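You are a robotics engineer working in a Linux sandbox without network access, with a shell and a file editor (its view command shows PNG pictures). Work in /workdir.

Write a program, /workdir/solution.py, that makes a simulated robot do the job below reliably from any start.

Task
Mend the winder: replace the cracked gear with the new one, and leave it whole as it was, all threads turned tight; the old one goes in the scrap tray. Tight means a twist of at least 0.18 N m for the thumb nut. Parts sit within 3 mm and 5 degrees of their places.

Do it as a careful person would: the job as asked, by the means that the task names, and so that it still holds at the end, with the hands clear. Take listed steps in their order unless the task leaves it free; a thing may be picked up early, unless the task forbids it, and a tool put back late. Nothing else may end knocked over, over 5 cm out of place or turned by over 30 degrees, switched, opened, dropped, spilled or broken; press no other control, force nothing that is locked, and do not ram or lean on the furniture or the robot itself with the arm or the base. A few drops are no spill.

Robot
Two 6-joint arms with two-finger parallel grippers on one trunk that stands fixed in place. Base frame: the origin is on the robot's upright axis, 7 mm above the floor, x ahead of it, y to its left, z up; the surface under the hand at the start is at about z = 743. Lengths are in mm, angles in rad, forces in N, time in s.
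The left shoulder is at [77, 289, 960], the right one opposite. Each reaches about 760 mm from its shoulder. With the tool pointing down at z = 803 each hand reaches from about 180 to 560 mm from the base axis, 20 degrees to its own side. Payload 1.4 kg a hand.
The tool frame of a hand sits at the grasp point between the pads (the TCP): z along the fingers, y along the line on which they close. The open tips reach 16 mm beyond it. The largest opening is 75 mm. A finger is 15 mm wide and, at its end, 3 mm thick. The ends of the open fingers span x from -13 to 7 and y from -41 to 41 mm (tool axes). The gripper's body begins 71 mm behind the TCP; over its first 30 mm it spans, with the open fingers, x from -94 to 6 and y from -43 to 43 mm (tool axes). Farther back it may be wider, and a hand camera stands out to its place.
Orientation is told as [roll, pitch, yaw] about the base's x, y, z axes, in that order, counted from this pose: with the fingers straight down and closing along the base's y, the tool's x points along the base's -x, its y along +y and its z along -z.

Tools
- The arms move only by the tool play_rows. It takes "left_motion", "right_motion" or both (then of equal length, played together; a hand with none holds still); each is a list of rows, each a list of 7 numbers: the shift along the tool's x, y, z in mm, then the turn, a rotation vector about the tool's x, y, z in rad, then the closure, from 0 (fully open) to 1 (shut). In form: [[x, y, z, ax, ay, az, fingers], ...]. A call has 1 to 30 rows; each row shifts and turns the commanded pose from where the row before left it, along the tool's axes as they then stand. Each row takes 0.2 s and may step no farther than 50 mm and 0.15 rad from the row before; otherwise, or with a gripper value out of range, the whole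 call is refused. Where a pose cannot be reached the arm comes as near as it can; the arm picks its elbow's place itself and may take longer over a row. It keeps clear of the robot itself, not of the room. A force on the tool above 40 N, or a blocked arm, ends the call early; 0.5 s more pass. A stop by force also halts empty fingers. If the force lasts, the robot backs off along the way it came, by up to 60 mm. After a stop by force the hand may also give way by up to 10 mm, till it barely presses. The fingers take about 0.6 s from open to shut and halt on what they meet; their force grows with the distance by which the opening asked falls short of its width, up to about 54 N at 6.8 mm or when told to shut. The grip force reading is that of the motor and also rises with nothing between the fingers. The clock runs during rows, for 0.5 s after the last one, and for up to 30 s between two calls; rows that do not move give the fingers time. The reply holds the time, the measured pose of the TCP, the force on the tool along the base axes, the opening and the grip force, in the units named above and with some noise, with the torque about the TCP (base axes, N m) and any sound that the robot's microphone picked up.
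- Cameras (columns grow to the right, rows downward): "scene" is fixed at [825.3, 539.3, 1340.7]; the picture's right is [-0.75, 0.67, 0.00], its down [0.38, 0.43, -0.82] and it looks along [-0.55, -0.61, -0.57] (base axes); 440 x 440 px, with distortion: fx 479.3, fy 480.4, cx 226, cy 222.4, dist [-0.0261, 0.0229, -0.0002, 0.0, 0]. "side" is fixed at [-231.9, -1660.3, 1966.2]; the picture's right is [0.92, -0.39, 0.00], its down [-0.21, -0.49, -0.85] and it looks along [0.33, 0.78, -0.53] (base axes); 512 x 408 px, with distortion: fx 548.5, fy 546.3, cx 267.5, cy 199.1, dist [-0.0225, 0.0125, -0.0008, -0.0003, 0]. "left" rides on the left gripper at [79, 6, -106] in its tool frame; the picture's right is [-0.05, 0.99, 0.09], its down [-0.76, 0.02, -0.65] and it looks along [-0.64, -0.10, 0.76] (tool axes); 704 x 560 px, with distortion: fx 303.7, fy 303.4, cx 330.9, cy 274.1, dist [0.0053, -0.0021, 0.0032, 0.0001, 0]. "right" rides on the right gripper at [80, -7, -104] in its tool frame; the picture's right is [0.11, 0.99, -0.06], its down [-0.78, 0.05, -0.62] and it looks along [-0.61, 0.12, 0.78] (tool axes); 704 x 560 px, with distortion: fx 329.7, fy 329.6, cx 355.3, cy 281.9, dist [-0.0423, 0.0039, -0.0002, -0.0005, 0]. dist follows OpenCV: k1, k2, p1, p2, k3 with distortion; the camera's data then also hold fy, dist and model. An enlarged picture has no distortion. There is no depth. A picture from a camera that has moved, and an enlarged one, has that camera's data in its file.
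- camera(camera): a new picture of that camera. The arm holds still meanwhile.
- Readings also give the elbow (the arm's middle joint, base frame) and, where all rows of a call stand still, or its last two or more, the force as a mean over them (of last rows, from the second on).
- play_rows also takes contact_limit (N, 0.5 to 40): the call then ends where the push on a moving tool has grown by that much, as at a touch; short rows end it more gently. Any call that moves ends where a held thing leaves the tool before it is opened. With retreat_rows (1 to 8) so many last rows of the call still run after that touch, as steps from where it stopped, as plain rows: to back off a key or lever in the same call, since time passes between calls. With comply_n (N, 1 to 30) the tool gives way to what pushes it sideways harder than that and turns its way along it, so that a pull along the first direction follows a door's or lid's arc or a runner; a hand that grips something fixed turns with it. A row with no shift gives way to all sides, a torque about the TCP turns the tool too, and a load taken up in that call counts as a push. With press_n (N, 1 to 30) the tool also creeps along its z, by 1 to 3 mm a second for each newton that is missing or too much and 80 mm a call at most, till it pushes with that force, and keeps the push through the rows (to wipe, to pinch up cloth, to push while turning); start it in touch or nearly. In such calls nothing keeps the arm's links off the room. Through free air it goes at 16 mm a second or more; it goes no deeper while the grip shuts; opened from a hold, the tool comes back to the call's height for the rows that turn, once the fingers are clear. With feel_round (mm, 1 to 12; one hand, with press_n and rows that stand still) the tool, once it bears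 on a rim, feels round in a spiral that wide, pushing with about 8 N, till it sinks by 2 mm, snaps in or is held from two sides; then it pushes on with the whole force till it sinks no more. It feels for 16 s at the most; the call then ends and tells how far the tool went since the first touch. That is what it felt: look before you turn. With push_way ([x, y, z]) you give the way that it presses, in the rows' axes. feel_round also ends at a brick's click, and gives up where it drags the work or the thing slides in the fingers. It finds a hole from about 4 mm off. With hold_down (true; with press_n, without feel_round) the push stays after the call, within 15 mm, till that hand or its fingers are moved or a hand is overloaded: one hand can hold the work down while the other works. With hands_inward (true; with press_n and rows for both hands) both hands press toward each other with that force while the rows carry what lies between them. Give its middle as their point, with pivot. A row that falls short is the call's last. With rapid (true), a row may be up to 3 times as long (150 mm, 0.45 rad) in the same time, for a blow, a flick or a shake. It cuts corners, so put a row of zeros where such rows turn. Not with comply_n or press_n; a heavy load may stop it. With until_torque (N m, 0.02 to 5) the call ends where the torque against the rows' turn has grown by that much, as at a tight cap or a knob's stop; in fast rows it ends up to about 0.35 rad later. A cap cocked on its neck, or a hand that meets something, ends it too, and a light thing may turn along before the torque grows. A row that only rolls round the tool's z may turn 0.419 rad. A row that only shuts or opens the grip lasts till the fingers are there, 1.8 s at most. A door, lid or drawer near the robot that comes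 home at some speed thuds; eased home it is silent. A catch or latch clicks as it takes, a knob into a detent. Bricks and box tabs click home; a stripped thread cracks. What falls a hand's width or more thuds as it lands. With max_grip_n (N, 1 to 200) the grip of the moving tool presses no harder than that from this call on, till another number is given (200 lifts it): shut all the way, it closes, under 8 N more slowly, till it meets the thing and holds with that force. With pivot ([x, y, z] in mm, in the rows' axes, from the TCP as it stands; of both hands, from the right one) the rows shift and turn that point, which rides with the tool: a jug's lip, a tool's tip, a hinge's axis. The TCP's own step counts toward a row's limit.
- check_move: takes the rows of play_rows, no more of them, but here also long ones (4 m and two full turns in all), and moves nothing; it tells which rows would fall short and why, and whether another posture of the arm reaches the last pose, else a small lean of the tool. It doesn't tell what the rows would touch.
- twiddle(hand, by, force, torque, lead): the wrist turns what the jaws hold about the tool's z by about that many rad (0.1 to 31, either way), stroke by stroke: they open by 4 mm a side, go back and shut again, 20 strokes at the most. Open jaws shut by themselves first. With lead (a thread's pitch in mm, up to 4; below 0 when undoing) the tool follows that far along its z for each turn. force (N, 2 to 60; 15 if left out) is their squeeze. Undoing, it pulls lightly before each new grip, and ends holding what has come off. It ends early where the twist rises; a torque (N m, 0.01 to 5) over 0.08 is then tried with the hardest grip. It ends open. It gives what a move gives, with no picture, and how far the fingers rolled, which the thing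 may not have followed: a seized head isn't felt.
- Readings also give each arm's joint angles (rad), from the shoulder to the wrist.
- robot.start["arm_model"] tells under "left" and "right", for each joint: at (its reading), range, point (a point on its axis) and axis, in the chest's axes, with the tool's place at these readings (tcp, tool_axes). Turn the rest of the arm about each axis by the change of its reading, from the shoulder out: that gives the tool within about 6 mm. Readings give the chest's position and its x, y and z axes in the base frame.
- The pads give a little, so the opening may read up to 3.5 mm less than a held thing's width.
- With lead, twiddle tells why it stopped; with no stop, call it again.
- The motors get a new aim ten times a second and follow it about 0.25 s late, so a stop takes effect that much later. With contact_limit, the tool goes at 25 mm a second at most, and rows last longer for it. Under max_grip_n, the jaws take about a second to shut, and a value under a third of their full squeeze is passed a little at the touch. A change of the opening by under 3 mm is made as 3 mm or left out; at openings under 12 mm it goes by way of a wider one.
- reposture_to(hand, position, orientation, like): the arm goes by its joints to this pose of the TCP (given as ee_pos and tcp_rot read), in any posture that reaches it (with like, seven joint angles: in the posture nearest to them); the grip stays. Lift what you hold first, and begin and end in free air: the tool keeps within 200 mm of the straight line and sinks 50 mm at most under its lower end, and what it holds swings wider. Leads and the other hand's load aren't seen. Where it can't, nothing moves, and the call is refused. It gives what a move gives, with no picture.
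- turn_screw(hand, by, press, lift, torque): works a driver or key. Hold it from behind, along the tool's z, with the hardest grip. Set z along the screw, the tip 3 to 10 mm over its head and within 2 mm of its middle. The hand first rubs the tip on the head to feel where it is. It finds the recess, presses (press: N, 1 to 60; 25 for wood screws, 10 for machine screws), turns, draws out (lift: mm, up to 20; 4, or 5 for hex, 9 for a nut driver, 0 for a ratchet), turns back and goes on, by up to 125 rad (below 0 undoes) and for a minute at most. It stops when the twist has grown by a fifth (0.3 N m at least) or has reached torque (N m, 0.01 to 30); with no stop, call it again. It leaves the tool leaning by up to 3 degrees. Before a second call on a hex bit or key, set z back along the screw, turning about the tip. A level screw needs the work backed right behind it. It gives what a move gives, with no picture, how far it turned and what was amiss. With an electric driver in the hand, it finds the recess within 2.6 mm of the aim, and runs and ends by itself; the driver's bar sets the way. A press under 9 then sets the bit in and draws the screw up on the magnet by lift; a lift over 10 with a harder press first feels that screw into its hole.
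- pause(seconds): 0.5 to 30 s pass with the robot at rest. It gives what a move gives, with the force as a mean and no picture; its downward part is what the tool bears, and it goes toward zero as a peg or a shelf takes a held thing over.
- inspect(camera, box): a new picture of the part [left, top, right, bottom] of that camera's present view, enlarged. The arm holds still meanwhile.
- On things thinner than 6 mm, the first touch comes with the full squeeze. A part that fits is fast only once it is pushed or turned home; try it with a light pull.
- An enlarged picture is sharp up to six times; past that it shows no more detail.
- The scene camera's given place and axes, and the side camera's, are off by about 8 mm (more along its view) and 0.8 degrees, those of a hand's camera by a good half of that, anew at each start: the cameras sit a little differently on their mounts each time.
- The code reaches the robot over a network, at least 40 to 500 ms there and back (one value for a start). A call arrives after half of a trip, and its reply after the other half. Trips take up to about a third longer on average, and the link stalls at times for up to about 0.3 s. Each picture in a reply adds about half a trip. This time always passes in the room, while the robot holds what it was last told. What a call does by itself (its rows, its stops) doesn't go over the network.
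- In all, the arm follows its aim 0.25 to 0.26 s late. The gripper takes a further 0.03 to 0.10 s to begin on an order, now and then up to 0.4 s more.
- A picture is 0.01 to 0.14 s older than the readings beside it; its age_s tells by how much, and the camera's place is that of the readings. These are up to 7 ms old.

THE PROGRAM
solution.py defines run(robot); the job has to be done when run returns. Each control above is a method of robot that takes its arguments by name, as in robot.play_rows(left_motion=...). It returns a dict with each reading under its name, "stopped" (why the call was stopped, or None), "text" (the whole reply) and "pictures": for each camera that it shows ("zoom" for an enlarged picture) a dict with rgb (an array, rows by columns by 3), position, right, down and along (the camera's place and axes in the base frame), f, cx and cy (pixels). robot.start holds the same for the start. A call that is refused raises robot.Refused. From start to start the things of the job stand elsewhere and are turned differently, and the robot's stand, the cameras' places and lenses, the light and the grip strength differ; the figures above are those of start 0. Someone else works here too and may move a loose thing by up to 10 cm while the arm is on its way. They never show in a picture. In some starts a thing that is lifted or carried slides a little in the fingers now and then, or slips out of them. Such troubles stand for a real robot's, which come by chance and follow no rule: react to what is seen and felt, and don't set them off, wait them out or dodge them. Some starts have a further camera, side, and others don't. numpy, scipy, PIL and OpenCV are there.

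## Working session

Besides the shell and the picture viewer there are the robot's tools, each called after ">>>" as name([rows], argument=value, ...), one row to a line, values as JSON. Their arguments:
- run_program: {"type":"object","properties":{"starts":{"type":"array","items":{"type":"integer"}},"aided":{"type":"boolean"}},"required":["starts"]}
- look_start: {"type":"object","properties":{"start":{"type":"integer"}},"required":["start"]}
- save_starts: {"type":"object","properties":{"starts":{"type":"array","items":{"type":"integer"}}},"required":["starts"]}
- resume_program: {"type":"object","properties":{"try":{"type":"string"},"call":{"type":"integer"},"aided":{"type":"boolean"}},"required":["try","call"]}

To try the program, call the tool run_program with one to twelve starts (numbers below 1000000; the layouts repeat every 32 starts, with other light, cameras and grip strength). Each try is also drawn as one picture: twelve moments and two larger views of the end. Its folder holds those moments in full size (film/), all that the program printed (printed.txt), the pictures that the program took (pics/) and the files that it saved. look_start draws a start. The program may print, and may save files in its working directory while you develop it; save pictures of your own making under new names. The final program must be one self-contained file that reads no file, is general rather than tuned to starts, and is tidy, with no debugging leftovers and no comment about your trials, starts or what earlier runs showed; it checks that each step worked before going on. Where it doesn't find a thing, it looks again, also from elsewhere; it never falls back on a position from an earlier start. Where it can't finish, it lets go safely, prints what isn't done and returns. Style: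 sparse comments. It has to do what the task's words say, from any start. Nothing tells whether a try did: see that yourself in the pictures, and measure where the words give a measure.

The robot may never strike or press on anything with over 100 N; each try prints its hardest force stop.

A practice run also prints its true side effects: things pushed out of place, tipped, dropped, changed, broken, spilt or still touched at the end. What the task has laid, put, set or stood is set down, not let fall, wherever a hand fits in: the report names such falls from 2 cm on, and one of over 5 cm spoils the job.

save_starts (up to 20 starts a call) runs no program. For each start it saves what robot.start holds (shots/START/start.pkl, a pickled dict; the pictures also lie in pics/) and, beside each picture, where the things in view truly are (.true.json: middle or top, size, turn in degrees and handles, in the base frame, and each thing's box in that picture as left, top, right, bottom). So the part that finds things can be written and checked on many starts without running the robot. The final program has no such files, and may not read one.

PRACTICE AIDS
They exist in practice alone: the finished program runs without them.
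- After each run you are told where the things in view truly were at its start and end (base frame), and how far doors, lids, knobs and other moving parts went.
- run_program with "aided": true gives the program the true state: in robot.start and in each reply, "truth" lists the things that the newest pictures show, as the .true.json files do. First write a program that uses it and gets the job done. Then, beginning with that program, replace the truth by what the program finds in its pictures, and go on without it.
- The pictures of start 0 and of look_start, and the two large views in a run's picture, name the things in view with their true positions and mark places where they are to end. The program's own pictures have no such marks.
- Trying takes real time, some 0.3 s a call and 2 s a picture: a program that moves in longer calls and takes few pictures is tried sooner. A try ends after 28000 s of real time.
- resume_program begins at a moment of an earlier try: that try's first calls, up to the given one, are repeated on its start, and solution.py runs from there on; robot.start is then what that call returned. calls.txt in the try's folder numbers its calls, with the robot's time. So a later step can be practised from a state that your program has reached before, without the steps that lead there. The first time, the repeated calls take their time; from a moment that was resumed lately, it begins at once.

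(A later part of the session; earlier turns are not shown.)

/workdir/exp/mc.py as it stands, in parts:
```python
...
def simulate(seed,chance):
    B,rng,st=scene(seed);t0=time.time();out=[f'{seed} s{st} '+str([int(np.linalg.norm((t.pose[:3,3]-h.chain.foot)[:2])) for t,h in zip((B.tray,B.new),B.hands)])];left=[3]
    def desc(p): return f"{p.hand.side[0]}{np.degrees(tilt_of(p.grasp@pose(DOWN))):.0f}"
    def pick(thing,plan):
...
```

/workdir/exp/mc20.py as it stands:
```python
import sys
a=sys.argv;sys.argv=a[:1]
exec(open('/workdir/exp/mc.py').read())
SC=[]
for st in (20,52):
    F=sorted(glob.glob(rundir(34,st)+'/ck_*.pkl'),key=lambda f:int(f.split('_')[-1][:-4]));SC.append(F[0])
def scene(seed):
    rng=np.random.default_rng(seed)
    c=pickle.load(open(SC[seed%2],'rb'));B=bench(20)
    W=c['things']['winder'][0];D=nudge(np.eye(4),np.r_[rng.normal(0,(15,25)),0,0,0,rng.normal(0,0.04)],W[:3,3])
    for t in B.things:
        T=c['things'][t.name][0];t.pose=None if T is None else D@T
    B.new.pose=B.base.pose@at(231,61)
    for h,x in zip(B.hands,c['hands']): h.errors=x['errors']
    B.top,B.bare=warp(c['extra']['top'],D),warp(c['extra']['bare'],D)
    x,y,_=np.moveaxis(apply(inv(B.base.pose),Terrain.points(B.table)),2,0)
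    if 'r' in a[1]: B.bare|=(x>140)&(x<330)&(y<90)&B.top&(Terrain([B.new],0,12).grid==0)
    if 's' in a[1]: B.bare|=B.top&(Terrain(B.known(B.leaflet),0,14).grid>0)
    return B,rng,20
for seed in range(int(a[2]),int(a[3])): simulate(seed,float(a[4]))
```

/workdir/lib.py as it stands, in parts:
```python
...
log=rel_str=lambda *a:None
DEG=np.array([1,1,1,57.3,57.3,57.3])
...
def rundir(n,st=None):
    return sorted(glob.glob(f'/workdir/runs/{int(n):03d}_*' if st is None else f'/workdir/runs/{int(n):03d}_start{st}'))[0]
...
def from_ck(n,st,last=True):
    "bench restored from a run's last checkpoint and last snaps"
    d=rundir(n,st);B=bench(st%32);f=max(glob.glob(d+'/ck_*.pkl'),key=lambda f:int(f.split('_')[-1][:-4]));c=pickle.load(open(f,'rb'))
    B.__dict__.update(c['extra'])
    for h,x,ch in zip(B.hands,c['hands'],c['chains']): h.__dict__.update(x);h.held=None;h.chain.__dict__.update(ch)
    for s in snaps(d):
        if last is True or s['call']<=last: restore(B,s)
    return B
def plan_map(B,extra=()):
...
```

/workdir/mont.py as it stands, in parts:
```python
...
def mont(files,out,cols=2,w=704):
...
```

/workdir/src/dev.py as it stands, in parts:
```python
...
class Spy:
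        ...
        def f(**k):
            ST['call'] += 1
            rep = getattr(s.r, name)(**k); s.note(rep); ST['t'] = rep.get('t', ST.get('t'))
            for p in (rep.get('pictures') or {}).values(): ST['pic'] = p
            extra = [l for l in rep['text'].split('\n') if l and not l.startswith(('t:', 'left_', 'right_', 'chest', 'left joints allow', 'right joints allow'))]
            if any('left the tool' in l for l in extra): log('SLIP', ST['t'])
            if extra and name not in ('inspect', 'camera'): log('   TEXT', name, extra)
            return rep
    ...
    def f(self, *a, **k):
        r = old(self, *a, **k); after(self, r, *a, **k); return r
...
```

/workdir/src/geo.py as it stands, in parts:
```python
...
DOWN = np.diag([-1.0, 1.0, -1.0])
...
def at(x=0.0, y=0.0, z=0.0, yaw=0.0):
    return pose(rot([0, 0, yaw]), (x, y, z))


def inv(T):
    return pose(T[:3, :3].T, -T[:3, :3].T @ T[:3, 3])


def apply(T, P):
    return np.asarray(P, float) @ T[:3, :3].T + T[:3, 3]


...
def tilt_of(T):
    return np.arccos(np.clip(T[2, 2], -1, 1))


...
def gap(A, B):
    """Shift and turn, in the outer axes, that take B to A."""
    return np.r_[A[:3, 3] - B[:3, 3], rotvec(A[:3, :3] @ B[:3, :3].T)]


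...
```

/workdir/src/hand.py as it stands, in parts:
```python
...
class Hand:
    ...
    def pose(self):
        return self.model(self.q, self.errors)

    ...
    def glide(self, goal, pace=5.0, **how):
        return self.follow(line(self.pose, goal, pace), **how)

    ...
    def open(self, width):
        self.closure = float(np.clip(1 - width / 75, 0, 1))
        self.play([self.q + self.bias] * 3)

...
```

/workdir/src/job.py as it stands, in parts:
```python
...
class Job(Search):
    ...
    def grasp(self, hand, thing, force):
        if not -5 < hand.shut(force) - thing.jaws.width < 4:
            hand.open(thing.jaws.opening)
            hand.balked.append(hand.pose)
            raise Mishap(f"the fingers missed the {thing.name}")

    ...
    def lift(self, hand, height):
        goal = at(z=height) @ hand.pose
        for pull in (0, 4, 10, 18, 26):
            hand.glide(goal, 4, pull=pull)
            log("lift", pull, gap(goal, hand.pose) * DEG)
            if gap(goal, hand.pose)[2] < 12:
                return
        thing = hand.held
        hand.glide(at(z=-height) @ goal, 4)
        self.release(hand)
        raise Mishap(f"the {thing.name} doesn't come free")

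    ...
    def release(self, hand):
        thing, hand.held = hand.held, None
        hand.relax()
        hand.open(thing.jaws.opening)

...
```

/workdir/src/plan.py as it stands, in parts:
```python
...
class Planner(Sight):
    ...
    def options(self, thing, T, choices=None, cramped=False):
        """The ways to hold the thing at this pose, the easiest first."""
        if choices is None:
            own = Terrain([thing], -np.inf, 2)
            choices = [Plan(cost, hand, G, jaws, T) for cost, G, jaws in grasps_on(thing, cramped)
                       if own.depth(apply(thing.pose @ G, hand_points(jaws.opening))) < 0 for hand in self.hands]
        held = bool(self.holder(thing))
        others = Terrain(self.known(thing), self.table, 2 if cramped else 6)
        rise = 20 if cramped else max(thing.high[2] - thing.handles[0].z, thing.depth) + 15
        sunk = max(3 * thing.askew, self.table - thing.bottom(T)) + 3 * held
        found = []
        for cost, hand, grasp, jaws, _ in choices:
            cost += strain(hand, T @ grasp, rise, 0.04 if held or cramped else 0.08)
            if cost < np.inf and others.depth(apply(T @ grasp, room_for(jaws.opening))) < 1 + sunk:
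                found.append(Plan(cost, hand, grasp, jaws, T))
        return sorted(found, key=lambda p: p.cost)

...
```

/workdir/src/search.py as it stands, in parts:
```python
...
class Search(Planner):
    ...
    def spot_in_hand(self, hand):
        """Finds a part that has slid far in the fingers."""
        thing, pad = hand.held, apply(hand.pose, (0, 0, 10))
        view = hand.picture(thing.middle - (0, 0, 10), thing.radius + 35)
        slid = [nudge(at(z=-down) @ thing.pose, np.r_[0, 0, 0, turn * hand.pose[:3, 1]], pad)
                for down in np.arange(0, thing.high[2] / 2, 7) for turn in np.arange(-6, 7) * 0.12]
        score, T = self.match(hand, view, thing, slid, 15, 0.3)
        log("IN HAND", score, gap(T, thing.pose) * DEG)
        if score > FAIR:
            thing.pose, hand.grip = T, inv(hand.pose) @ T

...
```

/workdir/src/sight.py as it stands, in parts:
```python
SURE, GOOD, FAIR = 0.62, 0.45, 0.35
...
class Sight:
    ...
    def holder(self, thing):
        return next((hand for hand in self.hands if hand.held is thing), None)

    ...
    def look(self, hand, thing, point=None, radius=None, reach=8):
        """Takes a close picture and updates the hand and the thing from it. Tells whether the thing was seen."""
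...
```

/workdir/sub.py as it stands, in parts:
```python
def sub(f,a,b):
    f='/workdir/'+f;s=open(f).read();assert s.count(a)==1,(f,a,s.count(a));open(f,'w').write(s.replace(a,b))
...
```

```bash
cd /workdir && cat > /tmp/e10.py <<'E'
from sub import sub
sub('src/plan.py','''        held = bool(self.holder(thing))
''','''        # Held far from its middle, the bridge cants and jams on the shafts.
        if thing is self.bridge and T[2, 3] > self.table + 25:
            choices = [p for p in choices if abs(p.grasp[0, 3]) < 45]
        held = bool(self.holder(thing))
''')
sub('src/job.py','''        goal = at(z=height) @ hand.pose
        for pull in (0, 4, 10, 18, 26):
            hand.glide(goal, 4, pull=pull)
            log("lift", pull, gap(goal, hand.pose) * DEG)
            if gap(goal, hand.pose)[2] < 12:
                return
        thing = hand.held
        hand.glide(at(z=-height) @ goal, 4)
        self.release(hand)
''','''        thing, start, goal = hand.held, hand.pose, at(z=height) @ hand.pose
        may_jam = thing is self.bridge and not thing.askew and thing.pose[2, 3] > self.table + 25
        for pull in (0, 4, 10, 18, 26):
            hand.glide(goal, 4, pull=pull)
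            log("lift", pull, gap(goal, hand.pose) * DEG)
            if may_jam and not (self.look(hand, thing) and tilt_of(thing.pose) < 0.11):
                break
            if gap(goal, hand.pose)[2] < 12:
                return
        hand.glide(start, 4)
        hand.balked.append(start)
        self.release(hand)
''')
sub('src/search.py','''        if score > FAIR:
            thing.pose, hand.grip''','''        if score > FAIR and np.linalg.norm(apply(T @ inv(thing.pose), pad) - pad) < 60:
            thing.pose, hand.grip''')
s=open('exp/mc20.py').read()
s=s.replace("for st in (20,52):","for st in (20,52,84,116):").replace("rundir(34,st)","rundir(36,st)").replace("seed%2","seed%4").replace("rng.normal(0,(15,25))","rng.normal(0,(10,20))*(seed>3)").replace("rng.normal(0,0.04)]","rng.normal(0,0.03)*(seed>3)]")
open('exp/mc20.py','w').write(s)
sub('exp/mc.py',"""    def desc(p): return f"{p.hand.side[0]}{np.degrees(tilt_of(p.grasp@pose(DOWN))):.0f}\"""","""    def desc(p): return f"{p.hand.side[0]}{np.degrees(tilt_of(p.grasp@pose(DOWN))):.0f}"+(f"@{p.grasp[0,3]:.0f}" if abs(p.grasp[0,3])>18 else "")""")
E
./py /tmp/e10.py; cat > /tmp/w3.py <<'E'
from lib import *
ims=[]
for st in (20,52,84,116,19,48,49,206):
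    c=int(sorted(int(f.split('_')[-1][:-4]) for f in glob.glob(rundir(36,st)+'/ck_*.pkl'))[0])
    B=from_ck(36,st,c);ims.append(plan_map(B)[30:,80:620])
mont(ims,'/tmp/m.png',4,450)
E
./py /tmp/w3.py | head;  (timeout 560 ./py exp/mc20.py x 0 8 0 > /tmp/a.txt 2>&1 &  timeout 560 ./py exp/mc20.py x 8 16 0 > /tmp/b.txt 2>&1; wait); cut -c1-300 /tmp/a.txt /tmp/b.txt | sed 's/ | stroke l 3.2//g'| head -24
```

```text
0 s20 [168, 697] | new g r50*21 | cone l17 | crank r26 | bridg l43*38 [200 122   7] | crack l9 | new g r34 | bridg l43*38 [212 -58  37] | bridg l43@-39 | thumb l0 | crank r26 | cone l17 t43
1 s20 [167, 696] | new g r50*21 | cone l34 | crank r26 | bridg l17*38 [-88 110   7] | crack l9 | new g r34 | bridg l17*38 | thumb l9 | crank r26 | cone l34 t44
2 s20 [170, 697] | new g r50*21 | cone l17 | crank l9 | bridg l26@23 [-196   92   98] | crack l0 | new g r34 | bridg l26@23 | thumb l9 | crank l9 | cone l17 t25
3 s20 [171, 700] | new g r50*21 | cone l34 | crank l9 | bridg l17*38 [-52 104   0] | crack l0 | new g r34 | bridg l17@-36*38 [-100   98    0] | bridg l34@-38 | thumb l9 | crank l9 | cone l34 t44
4 s20 [152, 699] | new g l47*21 | cone l34 | crank r26 | bridg l43*38 [200 122   7] | crack l9 | new g l17 | bridg l43*38 [212 128   7] | bridg l34@-38 | thumb l9 | crank r26 | cone l34 t45
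5 s20 [160, 674] | new g r43 | cone l34 | crank r26 | bridg l17*38 [-100  110    8] | crack l9 | new g r26 | bridg l26@-37 | thumb l9 | crank r17 | cone l34 t38
6 s20 [206, 709] | new g r50*21 | cone l17 | crank l17 | bridg l34@-38 [248 -58   0] | crack l9 | new g r34 | bridg l34@-38 | thumb l9 | crank l9 | cone l17 t25
7 s20 [173, 702] | new g r50*21 | cone l34 | crank r26 | bridg l9*38 [-52 110   0] | crack l0 | new g r34 | bridg l17*38 | thumb l9 | crank r26 | cone l34 t44
8 s20 [158, 662] | new g r43 | cone r43 | crank l9 | bridg l43*38 [212 122   7] | crack l0 | new g r26 | bridg l34@-38 | thumb l9 | crank l9 | cone r43 t39
9 s20 [171, 682] | new g l47*21 | cone l34 | crank l17 | bridg l34@-38 [248 -28   8] | crack l9 | new g l17 | bridg l34@-38 | thumb l9 | crank l9 | cone l34 t26
10 s20 [162, 676] | new g r43 | cone l17 | crank r34 | bridg l26@23 [-196   98   98] | crack l0 | new g r26 | bridg l26@23 | thumb l9 | crank r34 | cone l17 t25
11 s20 [167, 721] | new g l47*21 | cone l34 | crank l9 | bridg l17*38 [-52 104   0] | crack l0 | new g l34 | bridg l0@-30*38 [-100  104    0] | bridg l26@-37 | thumb l9 | crank l9 | cone l34 t45
12 s20 [167, 712] | new g l47*21 | cone l26 | crank l17 | bridg l47@-40*38 [188  32  68] | crack l9 | new g l17 | bridg r43*38 [164 -58  68] | bridg l43@-39 | thumb l9 | crank l9 | cone l17 t40
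13 s20 [187, 689] | new g r47*21 | cone l43 | crank r17 | bridg r34 [248 -46   7] | crack l17 | new g l17 | bridg r34 | thumb l9 | crank r17 | cone l43 t28
14 s20 [185, 685] | new g r47*21 | cone l26 | crank l26 | bridg l34@22 [-196   98   97] | crack l0 | new g r34 | bridg l26@23 | thumb l9 | crank l17 | cone l17 t24
15 s20 [153, 681] | new g r43 | cone l34 | crank r26 | bridg l9*38 [-40 110   0] | crack l9 | new g r26 | bridg l26@23*38 [-100  104    0] | bridg l17@-36 | thumb l9 | crank r26 | cone l34 t44
```

View /tmp/m.png

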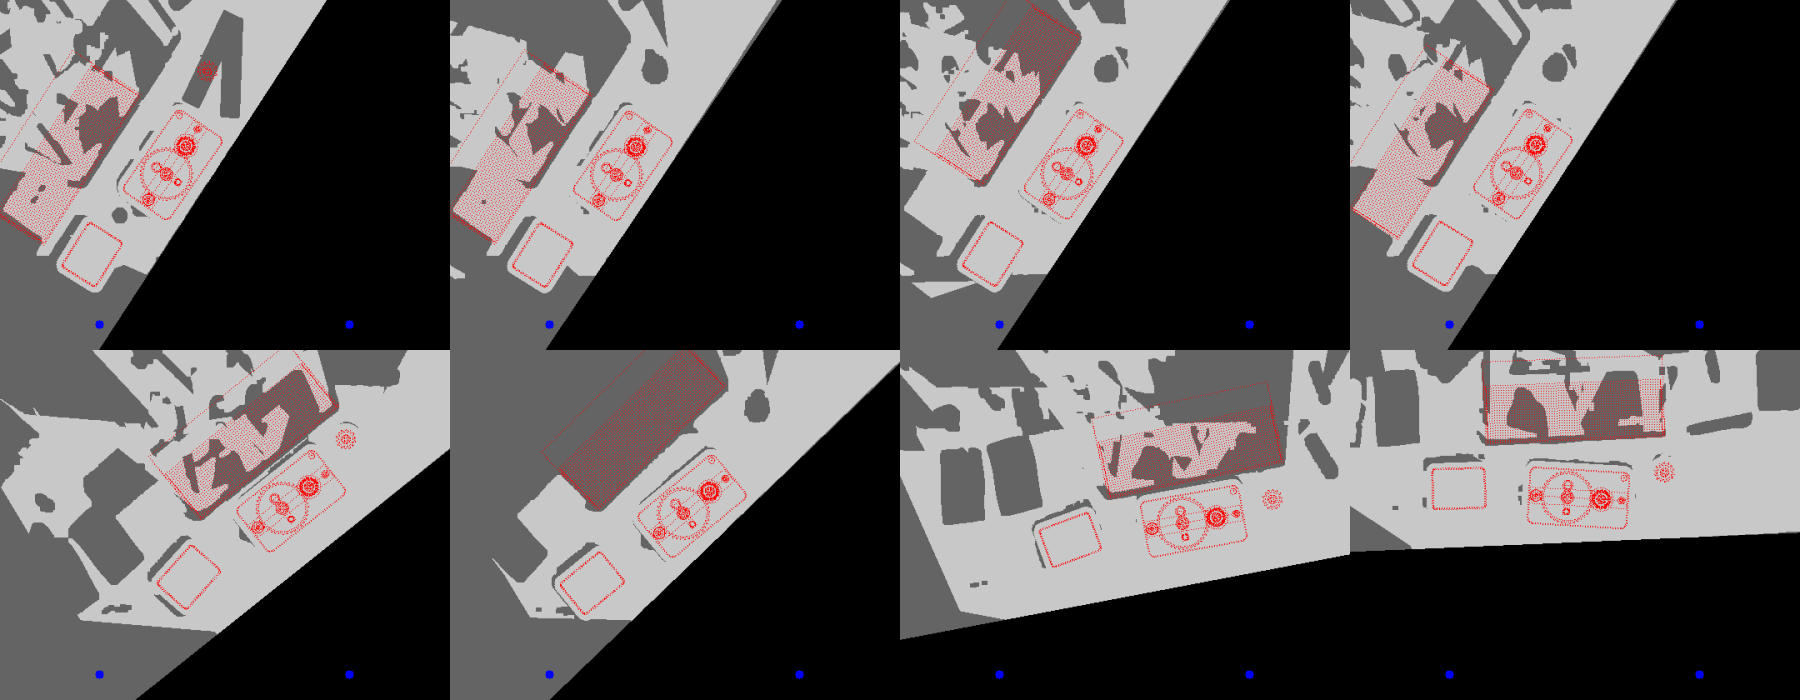

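```bash
cd /workdir && wc -l src/*.py && cat build.sh
```

```text
    82 src/dev.py
    81 src/geo.py
   221 src/hand.py
   476 src/job.py
    60 src/kin.py
    77 src/mesh.py
   259 src/plan.py
   287 src/search.py
    78 src/shapes.py
   194 src/sight.py
    83 src/things.py
   196 src/view.py
  2094 total
#!/bin/bash
# build.sh            -> final program (log lines stripped);  build.sh exp/x.py -> dev build with that run()
cd /workdir/src
cat geo.py kin.py mesh.py view.py shapes.py hand.py things.py sight.py plan.py search.py job.py > ../solution.py
cd ..
if [ -n "$1" ]; then cat src/dev.py "$@" >> solution.py; else sed -i -E '/^ +log\(/d' solution.py; fi
python3 -m py_compile solution.py && wc -l solution.py
```

```bash
cd /workdir && cat src/search.py
```

```text
def grid(xs, ys):
    return [at(x, y) for x in xs for y in ys]


def spun(poses, step, span=2 * np.pi):
    return [T @ at(yaw=a) for T in poses for a in np.linspace(0, span, int(np.ceil(span / step)), endpoint=False)]


def attitudes(count=130):
    return [at(yaw=2.4 * k) @ pose(rot([0, np.arccos(1 - (2 * k + 1) / count), 0])) for k in range(count)]


def ground(view, P):
    """Log colours at these points of the camera's frame, and which of them are in sight."""
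    uv = view.project(P).astype(np.float32)
    free = cv2.remap(view.free, uv[..., 0], uv[..., 1], cv2.INTER_LINEAR)
    return np.log(view.colours(uv) + 20), (free > 0.99) & (P[..., 2] > 50)


def clutter(view, eye, table):
    """Which cells of the table are in sight, and on which something seems to lie."""
    colours, seen = ground(view, apply(eye, Terrain.points(table)))
    contrast = cv2.morphologyEx(colours, cv2.MORPH_GRADIENT, np.ones((3, 3))).max(2)
    return seen, cv2.morphologyEx((seen & (contrast > 0.16)).astype(np.uint8), cv2.MORPH_CLOSE, np.ones((9, 9))) > 0


class Search(Planner):
    """Finds the winder, the free table, and things that aren't where they were."""

    def stand_over(self, hand, point, height=200, back=130, turn=0.0, reach=500):
        self.use(hand)
        x, y, _ = point - hand.chain.foot
        swing = np.arctan2(y, x)
        p = apply(at(*hand.chain.foot[:2], point[2] + height, swing), (np.clip(np.hypot(x, y) - back, 210, reach), 0, 0))
        self.travel(hand, tool(p, swing + turn, 0.05), True)

    def get_sight(self, hand, point, radius):
        P = apply(inv(hand.camera), point + np.c_[circle(radius, n=8), np.zeros(8)])
        if np.any(np.abs(P[:, :2]) > P[:, 2:] * (1.0, 0.8)) or P[:, 2].mean() > 380:
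            height = max(150, 1.9 * radius)
            self.stand_over(hand, point, height, height - 120)

    def lookouts(self, *points):
        for stand in ((150, 20, 0), (190, 120, 0.7), (190, 120, -0.7), (170, -50, 0)):
            for rank in range(2):
                for point in points:
                    hands = [h for h in self.hands if h.held] or self.hands
                    for hand in sorted(hands, key=lambda h: np.linalg.norm(point - h.chain.foot))[rank:rank + 1]:
                        if rank == 0 or np.linalg.norm((point - hand.chain.foot)[:2]) < 600:
                            self.stand_over(hand, point, *stand)
                            yield hand

    def spot_winder(self, hand):
        view, was = hand.picture(), self.base.pose
        view.blank(self.hiders(hand, *[t for t in self.things if t is not hand.held]))
        places = [at(z=self.table) @ T for T in grid(range(280, 660, 110), range(-390, 400, 130))]
        for T in self.scan(hand, view, winder_sketch(), spun(places, 0.14), 75, 2, keep=8):
            self.move_winder(T)
            score, shift, *_ = self.match_winder(hand, view, self.base.middle, np.r_[[20] * 3, [0.05] * 3])
            T = hand.camera @ shift @ inv(hand.camera) @ T
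            if was is None:
                T = nudge(T, np.r_[0, 0, 0, np.cross(T[:3, 2], (0, 0, 1))], apply(hand.pose, hand.chain.wrist))
            self.move_winder(at(*T[:2, 3], (T if was is None else was)[2, 3], yaw_of(T)))
            if score > FAIR and self.look(hand, self.base):
                return True
        self.move_winder(was)
        return False

    def square_up(self, hand, thing):
        """Of the turns that look alike otherwise, takes the one that fits a gear's square or the cone's slit."""
        count, play = {self.cone: (25, 0.1), self.wheel: (20, 0.005), self.new: (7, 0.005)}[thing]
        view, eye = hand.picture(thing.middle, min(thing.radius, 60)), inv(hand.camera)
        slack = [0.5, 0.5, 0.5, 0.005, 0.005, play]
        guesses = [Guess(thing.shape[2:], eye @ thing.pose @ at(yaw=turn), slack, about=(0, 0, 28))
                   for turn in wrap(np.arange(count) * np.pi / count, np.pi)]
        for guess in guesses:
            refine(view, [guess], eye[:3, :3], self.hiders(hand, thing), reaches=(8, 4))
        best = max(guesses, key=lambda g: g.score)
        log("square", np.array([g.score for g in guesses]))
        if best.score > GOOD:
            thing.pose = thing.pose @ at(yaw=yaw_of(inv(eye @ thing.pose) @ best.pose))

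    def spot_in_hand(self, hand):
        """Finds a part that has slid far in the fingers."""
        thing, pad = hand.held, apply(hand.pose, (0, 0, 10))
        view = hand.picture(thing.middle - (0, 0, 10), thing.radius + 35)
        slid = [nudge(at(z=-down) @ thing.pose, np.r_[0, 0, 0, turn * hand.pose[:3, 1]], pad)
                for down in np.arange(0, thing.high[2] / 2, 7) for turn in np.arange(-6, 7) * 0.12]
        score, T = self.match(hand, view, thing, slid, 15, 0.3)
        log("IN HAND", score, gap(T, thing.pose) * DEG)
        if score > FAIR and np.linalg.norm(apply(T @ inv(thing.pose), pad) - pad) < 60:
            thing.pose, hand.grip = T, inv(hand.pose) @ T

    def ways_to_lie(self, thing, place):
        """Groups of poses that the thing may have about this place."""
        span = {self.old: np.pi / 7, self.new: np.pi / 7, self.nut: 0.1}.get(thing, thing.period)
        wide = (-45, 0, 45) if thing.large else (0,)
        on_winder = thing.askew and np.all(np.abs(apply(inv(self.base.pose), place)[:2]) < (170, 120))
        places = [at(*place[:2], self.table) @ T for T in grid(wide, wide)]
        yield spun([at(z=z) @ T for T in places for z in ((0, 20, 40) if on_winder else (0,))], 0.14, span)
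        if thing is self.bridge:
            groups = [[R @ pose(rot([roll, 0, 0])) for R in spun([at()], 0.14)] for roll in (-1, -0.5, 0.5, 1, np.pi / 2)]
        else:
            groups = [spun(attitudes(), 0.35, 0.1 if thing is self.cone else span)]
        for turns in groups * thing.askew:
            yield [at(z=z) @ T @ R @ at(*-thing.centre) for T in places for z in (18, 42)[:1 + on_winder] for R in turns]

    def best_match(self, hand, view, thing, groups, reach, unseen):
        return max((self.match(hand, view, thing, starts, reach, unseen) for starts in groups), key=lambda fit: fit[0])

    def recognise(self, hand, thing, place):
        self.get_sight(hand, place, 0)
        view, was = hand.picture(place, thing.radius + 55), thing.pose
        view.blank(self.hiders(hand, thing, *[t for t in self.things if thing.askew and (t.seated or t is self.tray)]))
        score, T = self.best_match(hand, view, thing, self.ways_to_lie(thing, place), 35 if thing.large else 65, 0.3)
        if score > FAIR:
            thing.pose = T
            self.get_sight(hand, thing.middle, thing.radius)
            view = hand.picture(thing.middle, thing.radius + 25)
            # The bridge looks much the same end for end, and shifted along itself.
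            likes = spun([T @ at(x) for x in range(-56, 57, 28)], np.pi) if thing is self.bridge else [T]
            score, thing.pose = self.best_match(hand, view, thing, [[T] for T in likes], 25, 0.0)
            log("recognise", thing.name, round(score, 2), self.colour_fits(hand, view, thing), rel_str(self, thing))
            if score > (SURE if thing.large or not self.in_sight(hand, thing) else GOOD) and self.colour_fits(hand, view, thing):
                self.size_up(hand, thing)
                return True
        thing.pose = was
        return False

    def colour_fits(self, hand, view, thing):
        """Tells like shapes apart: the scrap tray is bare steel, not green, and the cracked gear has yellowed."""
        T = inv(hand.camera) @ thing.pose
        if thing is self.tray:
            red, green, _ = view.colours(view.project(apply(T, [0.7 * thing.points])))[0].T
            return np.quantile((green - red) / (green + red + 20), 0.8) < 0.06
        yellowed = view.warmth().colours(view.project(apply(T, [[thing.centre]]))).mean() > 170
        return thing not in (self.old, self.new) or yellowed == (thing is self.old)

    def size_up(self, hand, thing):
        """Notes how a thing lies that has just been found."""
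        if thing.askew and tilt_of(thing.pose) < 0.15 and abs(thing.pose[2, 3] - self.table) < 8:
            self.level(hand, thing)
        thing.fallen = bool(thing.askew and tilt_of(thing.pose) > (0.6 if thing.neck else 0.1))
        if thing in (self.new, self.cone) and not thing.askew:
            self.square_up(hand, thing)

    def level(self, hand, thing):
        """Takes the thing as standing flat on the table, if that fits the picture."""
        found, eye = thing.pose, hand.camera[:3, 3]
        ray = found[:3, 3] - eye
        thing.pose, thing.askew = at(*eye + ray * (self.table - eye[2]) / ray[2], yaw_of(found)), False
        if thing is self.bridge and tilt_of(found) > 0.04 or not self.look(hand, thing):
            thing.pose, thing.askew = found, True

    def sweep(self, hand, thing, view):
        """Takes a close look at what lies unexplained on the table, the nearest first."""
        near = (self.base if thing.pose is None else thing).middle
        view = copy(view)
        view.blank(self.hiders(hand, thing))
        spots = Terrain.points(self.table)[clutter(view, inv(hand.camera), self.table)[1] & self.top]
        reach = np.min([np.linalg.norm((spots - h.chain.foot)[:, :2], axis=1) for h in self.hands], 0)
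        spots = spots[(np.linalg.norm(spots - near, axis=1) < 420) & (reach < 700)]
        for _ in range(5):
            close = []
            while len(spots) and np.sum(close) < thing.radius * 2.5:
                spots = np.delete(spots, np.flatnonzero(close), 0)
                first = spots[np.argsort(np.linalg.norm(spots - near, axis=1))[:1]]
                close = np.linalg.norm(spots - first, axis=1) < min(2 * thing.radius, 130)
            if not len(spots):
                break
            if self.recognise(hand, thing, spots[close].mean(0)):
                return True
            spots = spots[~close]
        return False

    def rummage(self, hand, thing):
        """Looks below where a part was last, then on the table, then on the winder and in the tray."""
        nooks = [*apply(self.base.pose, [(-80, 0, 0), (0, 0, 0), (80, 0, 0), (-60, 85, 0), (60, 85, 0)]), self.tray.pose[:3, 3]]
        nooks.sort(key=lambda p: np.linalg.norm(p - thing.middle))
        return (self.recognise(hand, thing, np.r_[thing.middle[:2], self.table + 10]) or self.sweep(hand, thing, hand.picture())
                or any(self.recognise(hand, thing, place) for place in nooks))

    def find(self, thing):
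        sides = apply(self.base.pose, [(230, 30, 0), (-230, 30, 0)])
        for k, hand in enumerate(self.lookouts(*(sides if thing.pose is None else [np.r_[thing.middle[:2], self.table]]))):
            thing.askew |= k > 1 and thing in self.parts and thing.pose is not None
            if thing is self.base:
                found = self.look(hand, thing) or self.spot_winder(hand)
            elif thing.askew:
                self.look(hand, self.base)
                found = self.rummage(hand, thing)
            else:
                self.look(hand, self.base)
                found = thing.pose is not None and self.look(hand, thing, reach=20) or self.sweep(hand, thing, hand.picture())
            if found:
                thing.lost = False
                return
        raise Trouble(f"the {thing.name} can't be found")

    def take_stock(self, *points):
        """Makes sure that nobody has moved the loose things round these points."""
        for thing in filter(self.stands, [self.tray, *self.parts]):
            if np.linalg.norm((points - thing.middle)[:, :2], axis=1).min() < 150 + thing.radius:
                was, hands = thing.pose, sorted(self.hands, key=lambda h: np.linalg.norm(h.pose[:3, 3] - thing.middle))
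                eyes = chain((h for h in hands if self.in_sight(h, thing)), islice(self.lookouts(thing.middle), 1))
                seen = any(self.look(hand, thing, reach=20) for hand in eyes)
                thing.pose = was
                if not seen:
                    raise Mishap(f"the {thing.name} isn't where it was", thing)

    def overview(self, hand):
        """Adds a whole picture to what is known of the table and of the leaflet that stands on it."""
        view, bench = hand.picture(), self.base.pose
        view.blank(self.hiders(hand, self.leaflet))
        self.overviews.append((view, inv(hand.camera)))
        starts = [bench @ T @ at(yaw=a) for T in grid((-100, 0, 100), (100, 180, 260)) for a in np.linspace(-0.5, 0.5, 17)]
        card = Thing("card", self.leaflet.shape[:1])
        for T in self.scan(hand, view, card.shape, starts, 65, keep=3):
            self.sheets.append(self.match(hand, view, card, [T], 12, 0.5))
        votes = [s + sum(t ** 3 for t, B in self.sheets if np.linalg.norm(gap(A, B)[:2]) < 20) for s, A in self.sheets]
        if max(votes, default=0) > GOOD:
            T = self.sheets[np.argmax(votes)][1]
            self.leaflet.pose = at(*T[:2, 3], self.table, yaw_of(T))
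        self.map_table()
        return view

    def table_edge(self):
        """The line nearest to the winder along which the colour steps in all overviews, as a frame."""
        y, x = np.mgrid[-60:-330:-2, -400:401:8]
        frames = [self.base.pose @ at(yaw=a) for a in np.arange(-0.6, 0.6, 0.009)]
        votes = 0
        for view, eye in self.overviews:
            lines = []
            for T in frames:
                colours, seen = ground(view, apply(eye @ T, np.dstack([x, y, 0 * x])))
                seen = seen[4:] & seen[:-4]
                steps = np.clip(colours[4:] - colours[:-4], -0.12, 0.12) * seen[..., None]
                lines.append(np.linalg.norm(steps.sum(1), axis=1) / (seen.sum(1) + 25))
            votes = votes + cv2.dilate(np.array(lines), np.ones((3, 3)))
        first = np.argmax(votes.max(0) >= 0.75 * votes.max())
        votes[:, first + 4:] = 0
        turn, row = np.unravel_index(votes.argmax(), votes.shape)
        return frames[turn] @ at(y=y[row + 2, 0])

    def map_table(self):
        cells = Terrain.points(self.table)
        self.top = apply(inv(self.table_edge()), cells)[..., 1] > 8
        # Known things are kept clear by their shapes; their edges and shadows don't count as clutter.
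        bare = Terrain(self.known(self.leaflet, *[hand.held for hand in self.hands]), 0, 14).grid > 0
        for view, eye in self.overviews:
            seen, busy = clutter(view, eye, self.table)
            bare |= cv2.erode((seen & ~busy).astype(np.uint8), np.ones((5, 5))) > 0
        labels = cv2.connectedComponents((bare & self.top).astype(np.uint8), connectivity=4)[1]
        beside = np.all(np.abs(apply(inv(self.base.pose), cells)[..., :2]) < (150, 90), 2)
        self.bare = np.isin(labels, labels[beside & (labels > 0)])

    def survey(self):
        for hand in self.hands:
            self.check_mount(hand)
            hand.open(3)
        if not any(self.spot_winder(hand) for hand in chain(self.hands, self.first_lookouts())):
            raise Trouble("the winder can't be found")
        for hand in self.hands:
            if self.look(hand, self.base):
                self.overview(hand)
        for hand, side in zip(self.hands, (-1, 1)):
            self.stand_over(hand, apply(self.base.pose, (side * 170, 20, 0)), back=90, reach=440)
            hand.feel_friction()
            self.look(hand, self.base)
            view = self.overview(hand)
            for thing in (self.tray, self.new):
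                thing.lost = thing.pose is None and not self.sweep(hand, thing, view)
        self.look_round()

    def look_round(self):
        for hand, side in zip(self.hands[::-1], (1, -1)):
            self.stand_over(hand, apply(self.base.pose, (side * 230, 20, 0)), 170, 40, -0.6 * side)
            self.look(hand, self.base)
            self.overview(hand)

    def first_lookouts(self):
        for ahead, turn in ((60, 0.5), (0, -1.0), (50, 0.5)):
            for hand in self.hands:
                self.travel(hand, nudge(hand.pose, np.array([ahead, 0, 0, 0, 0, turn])))
                yield hand
```

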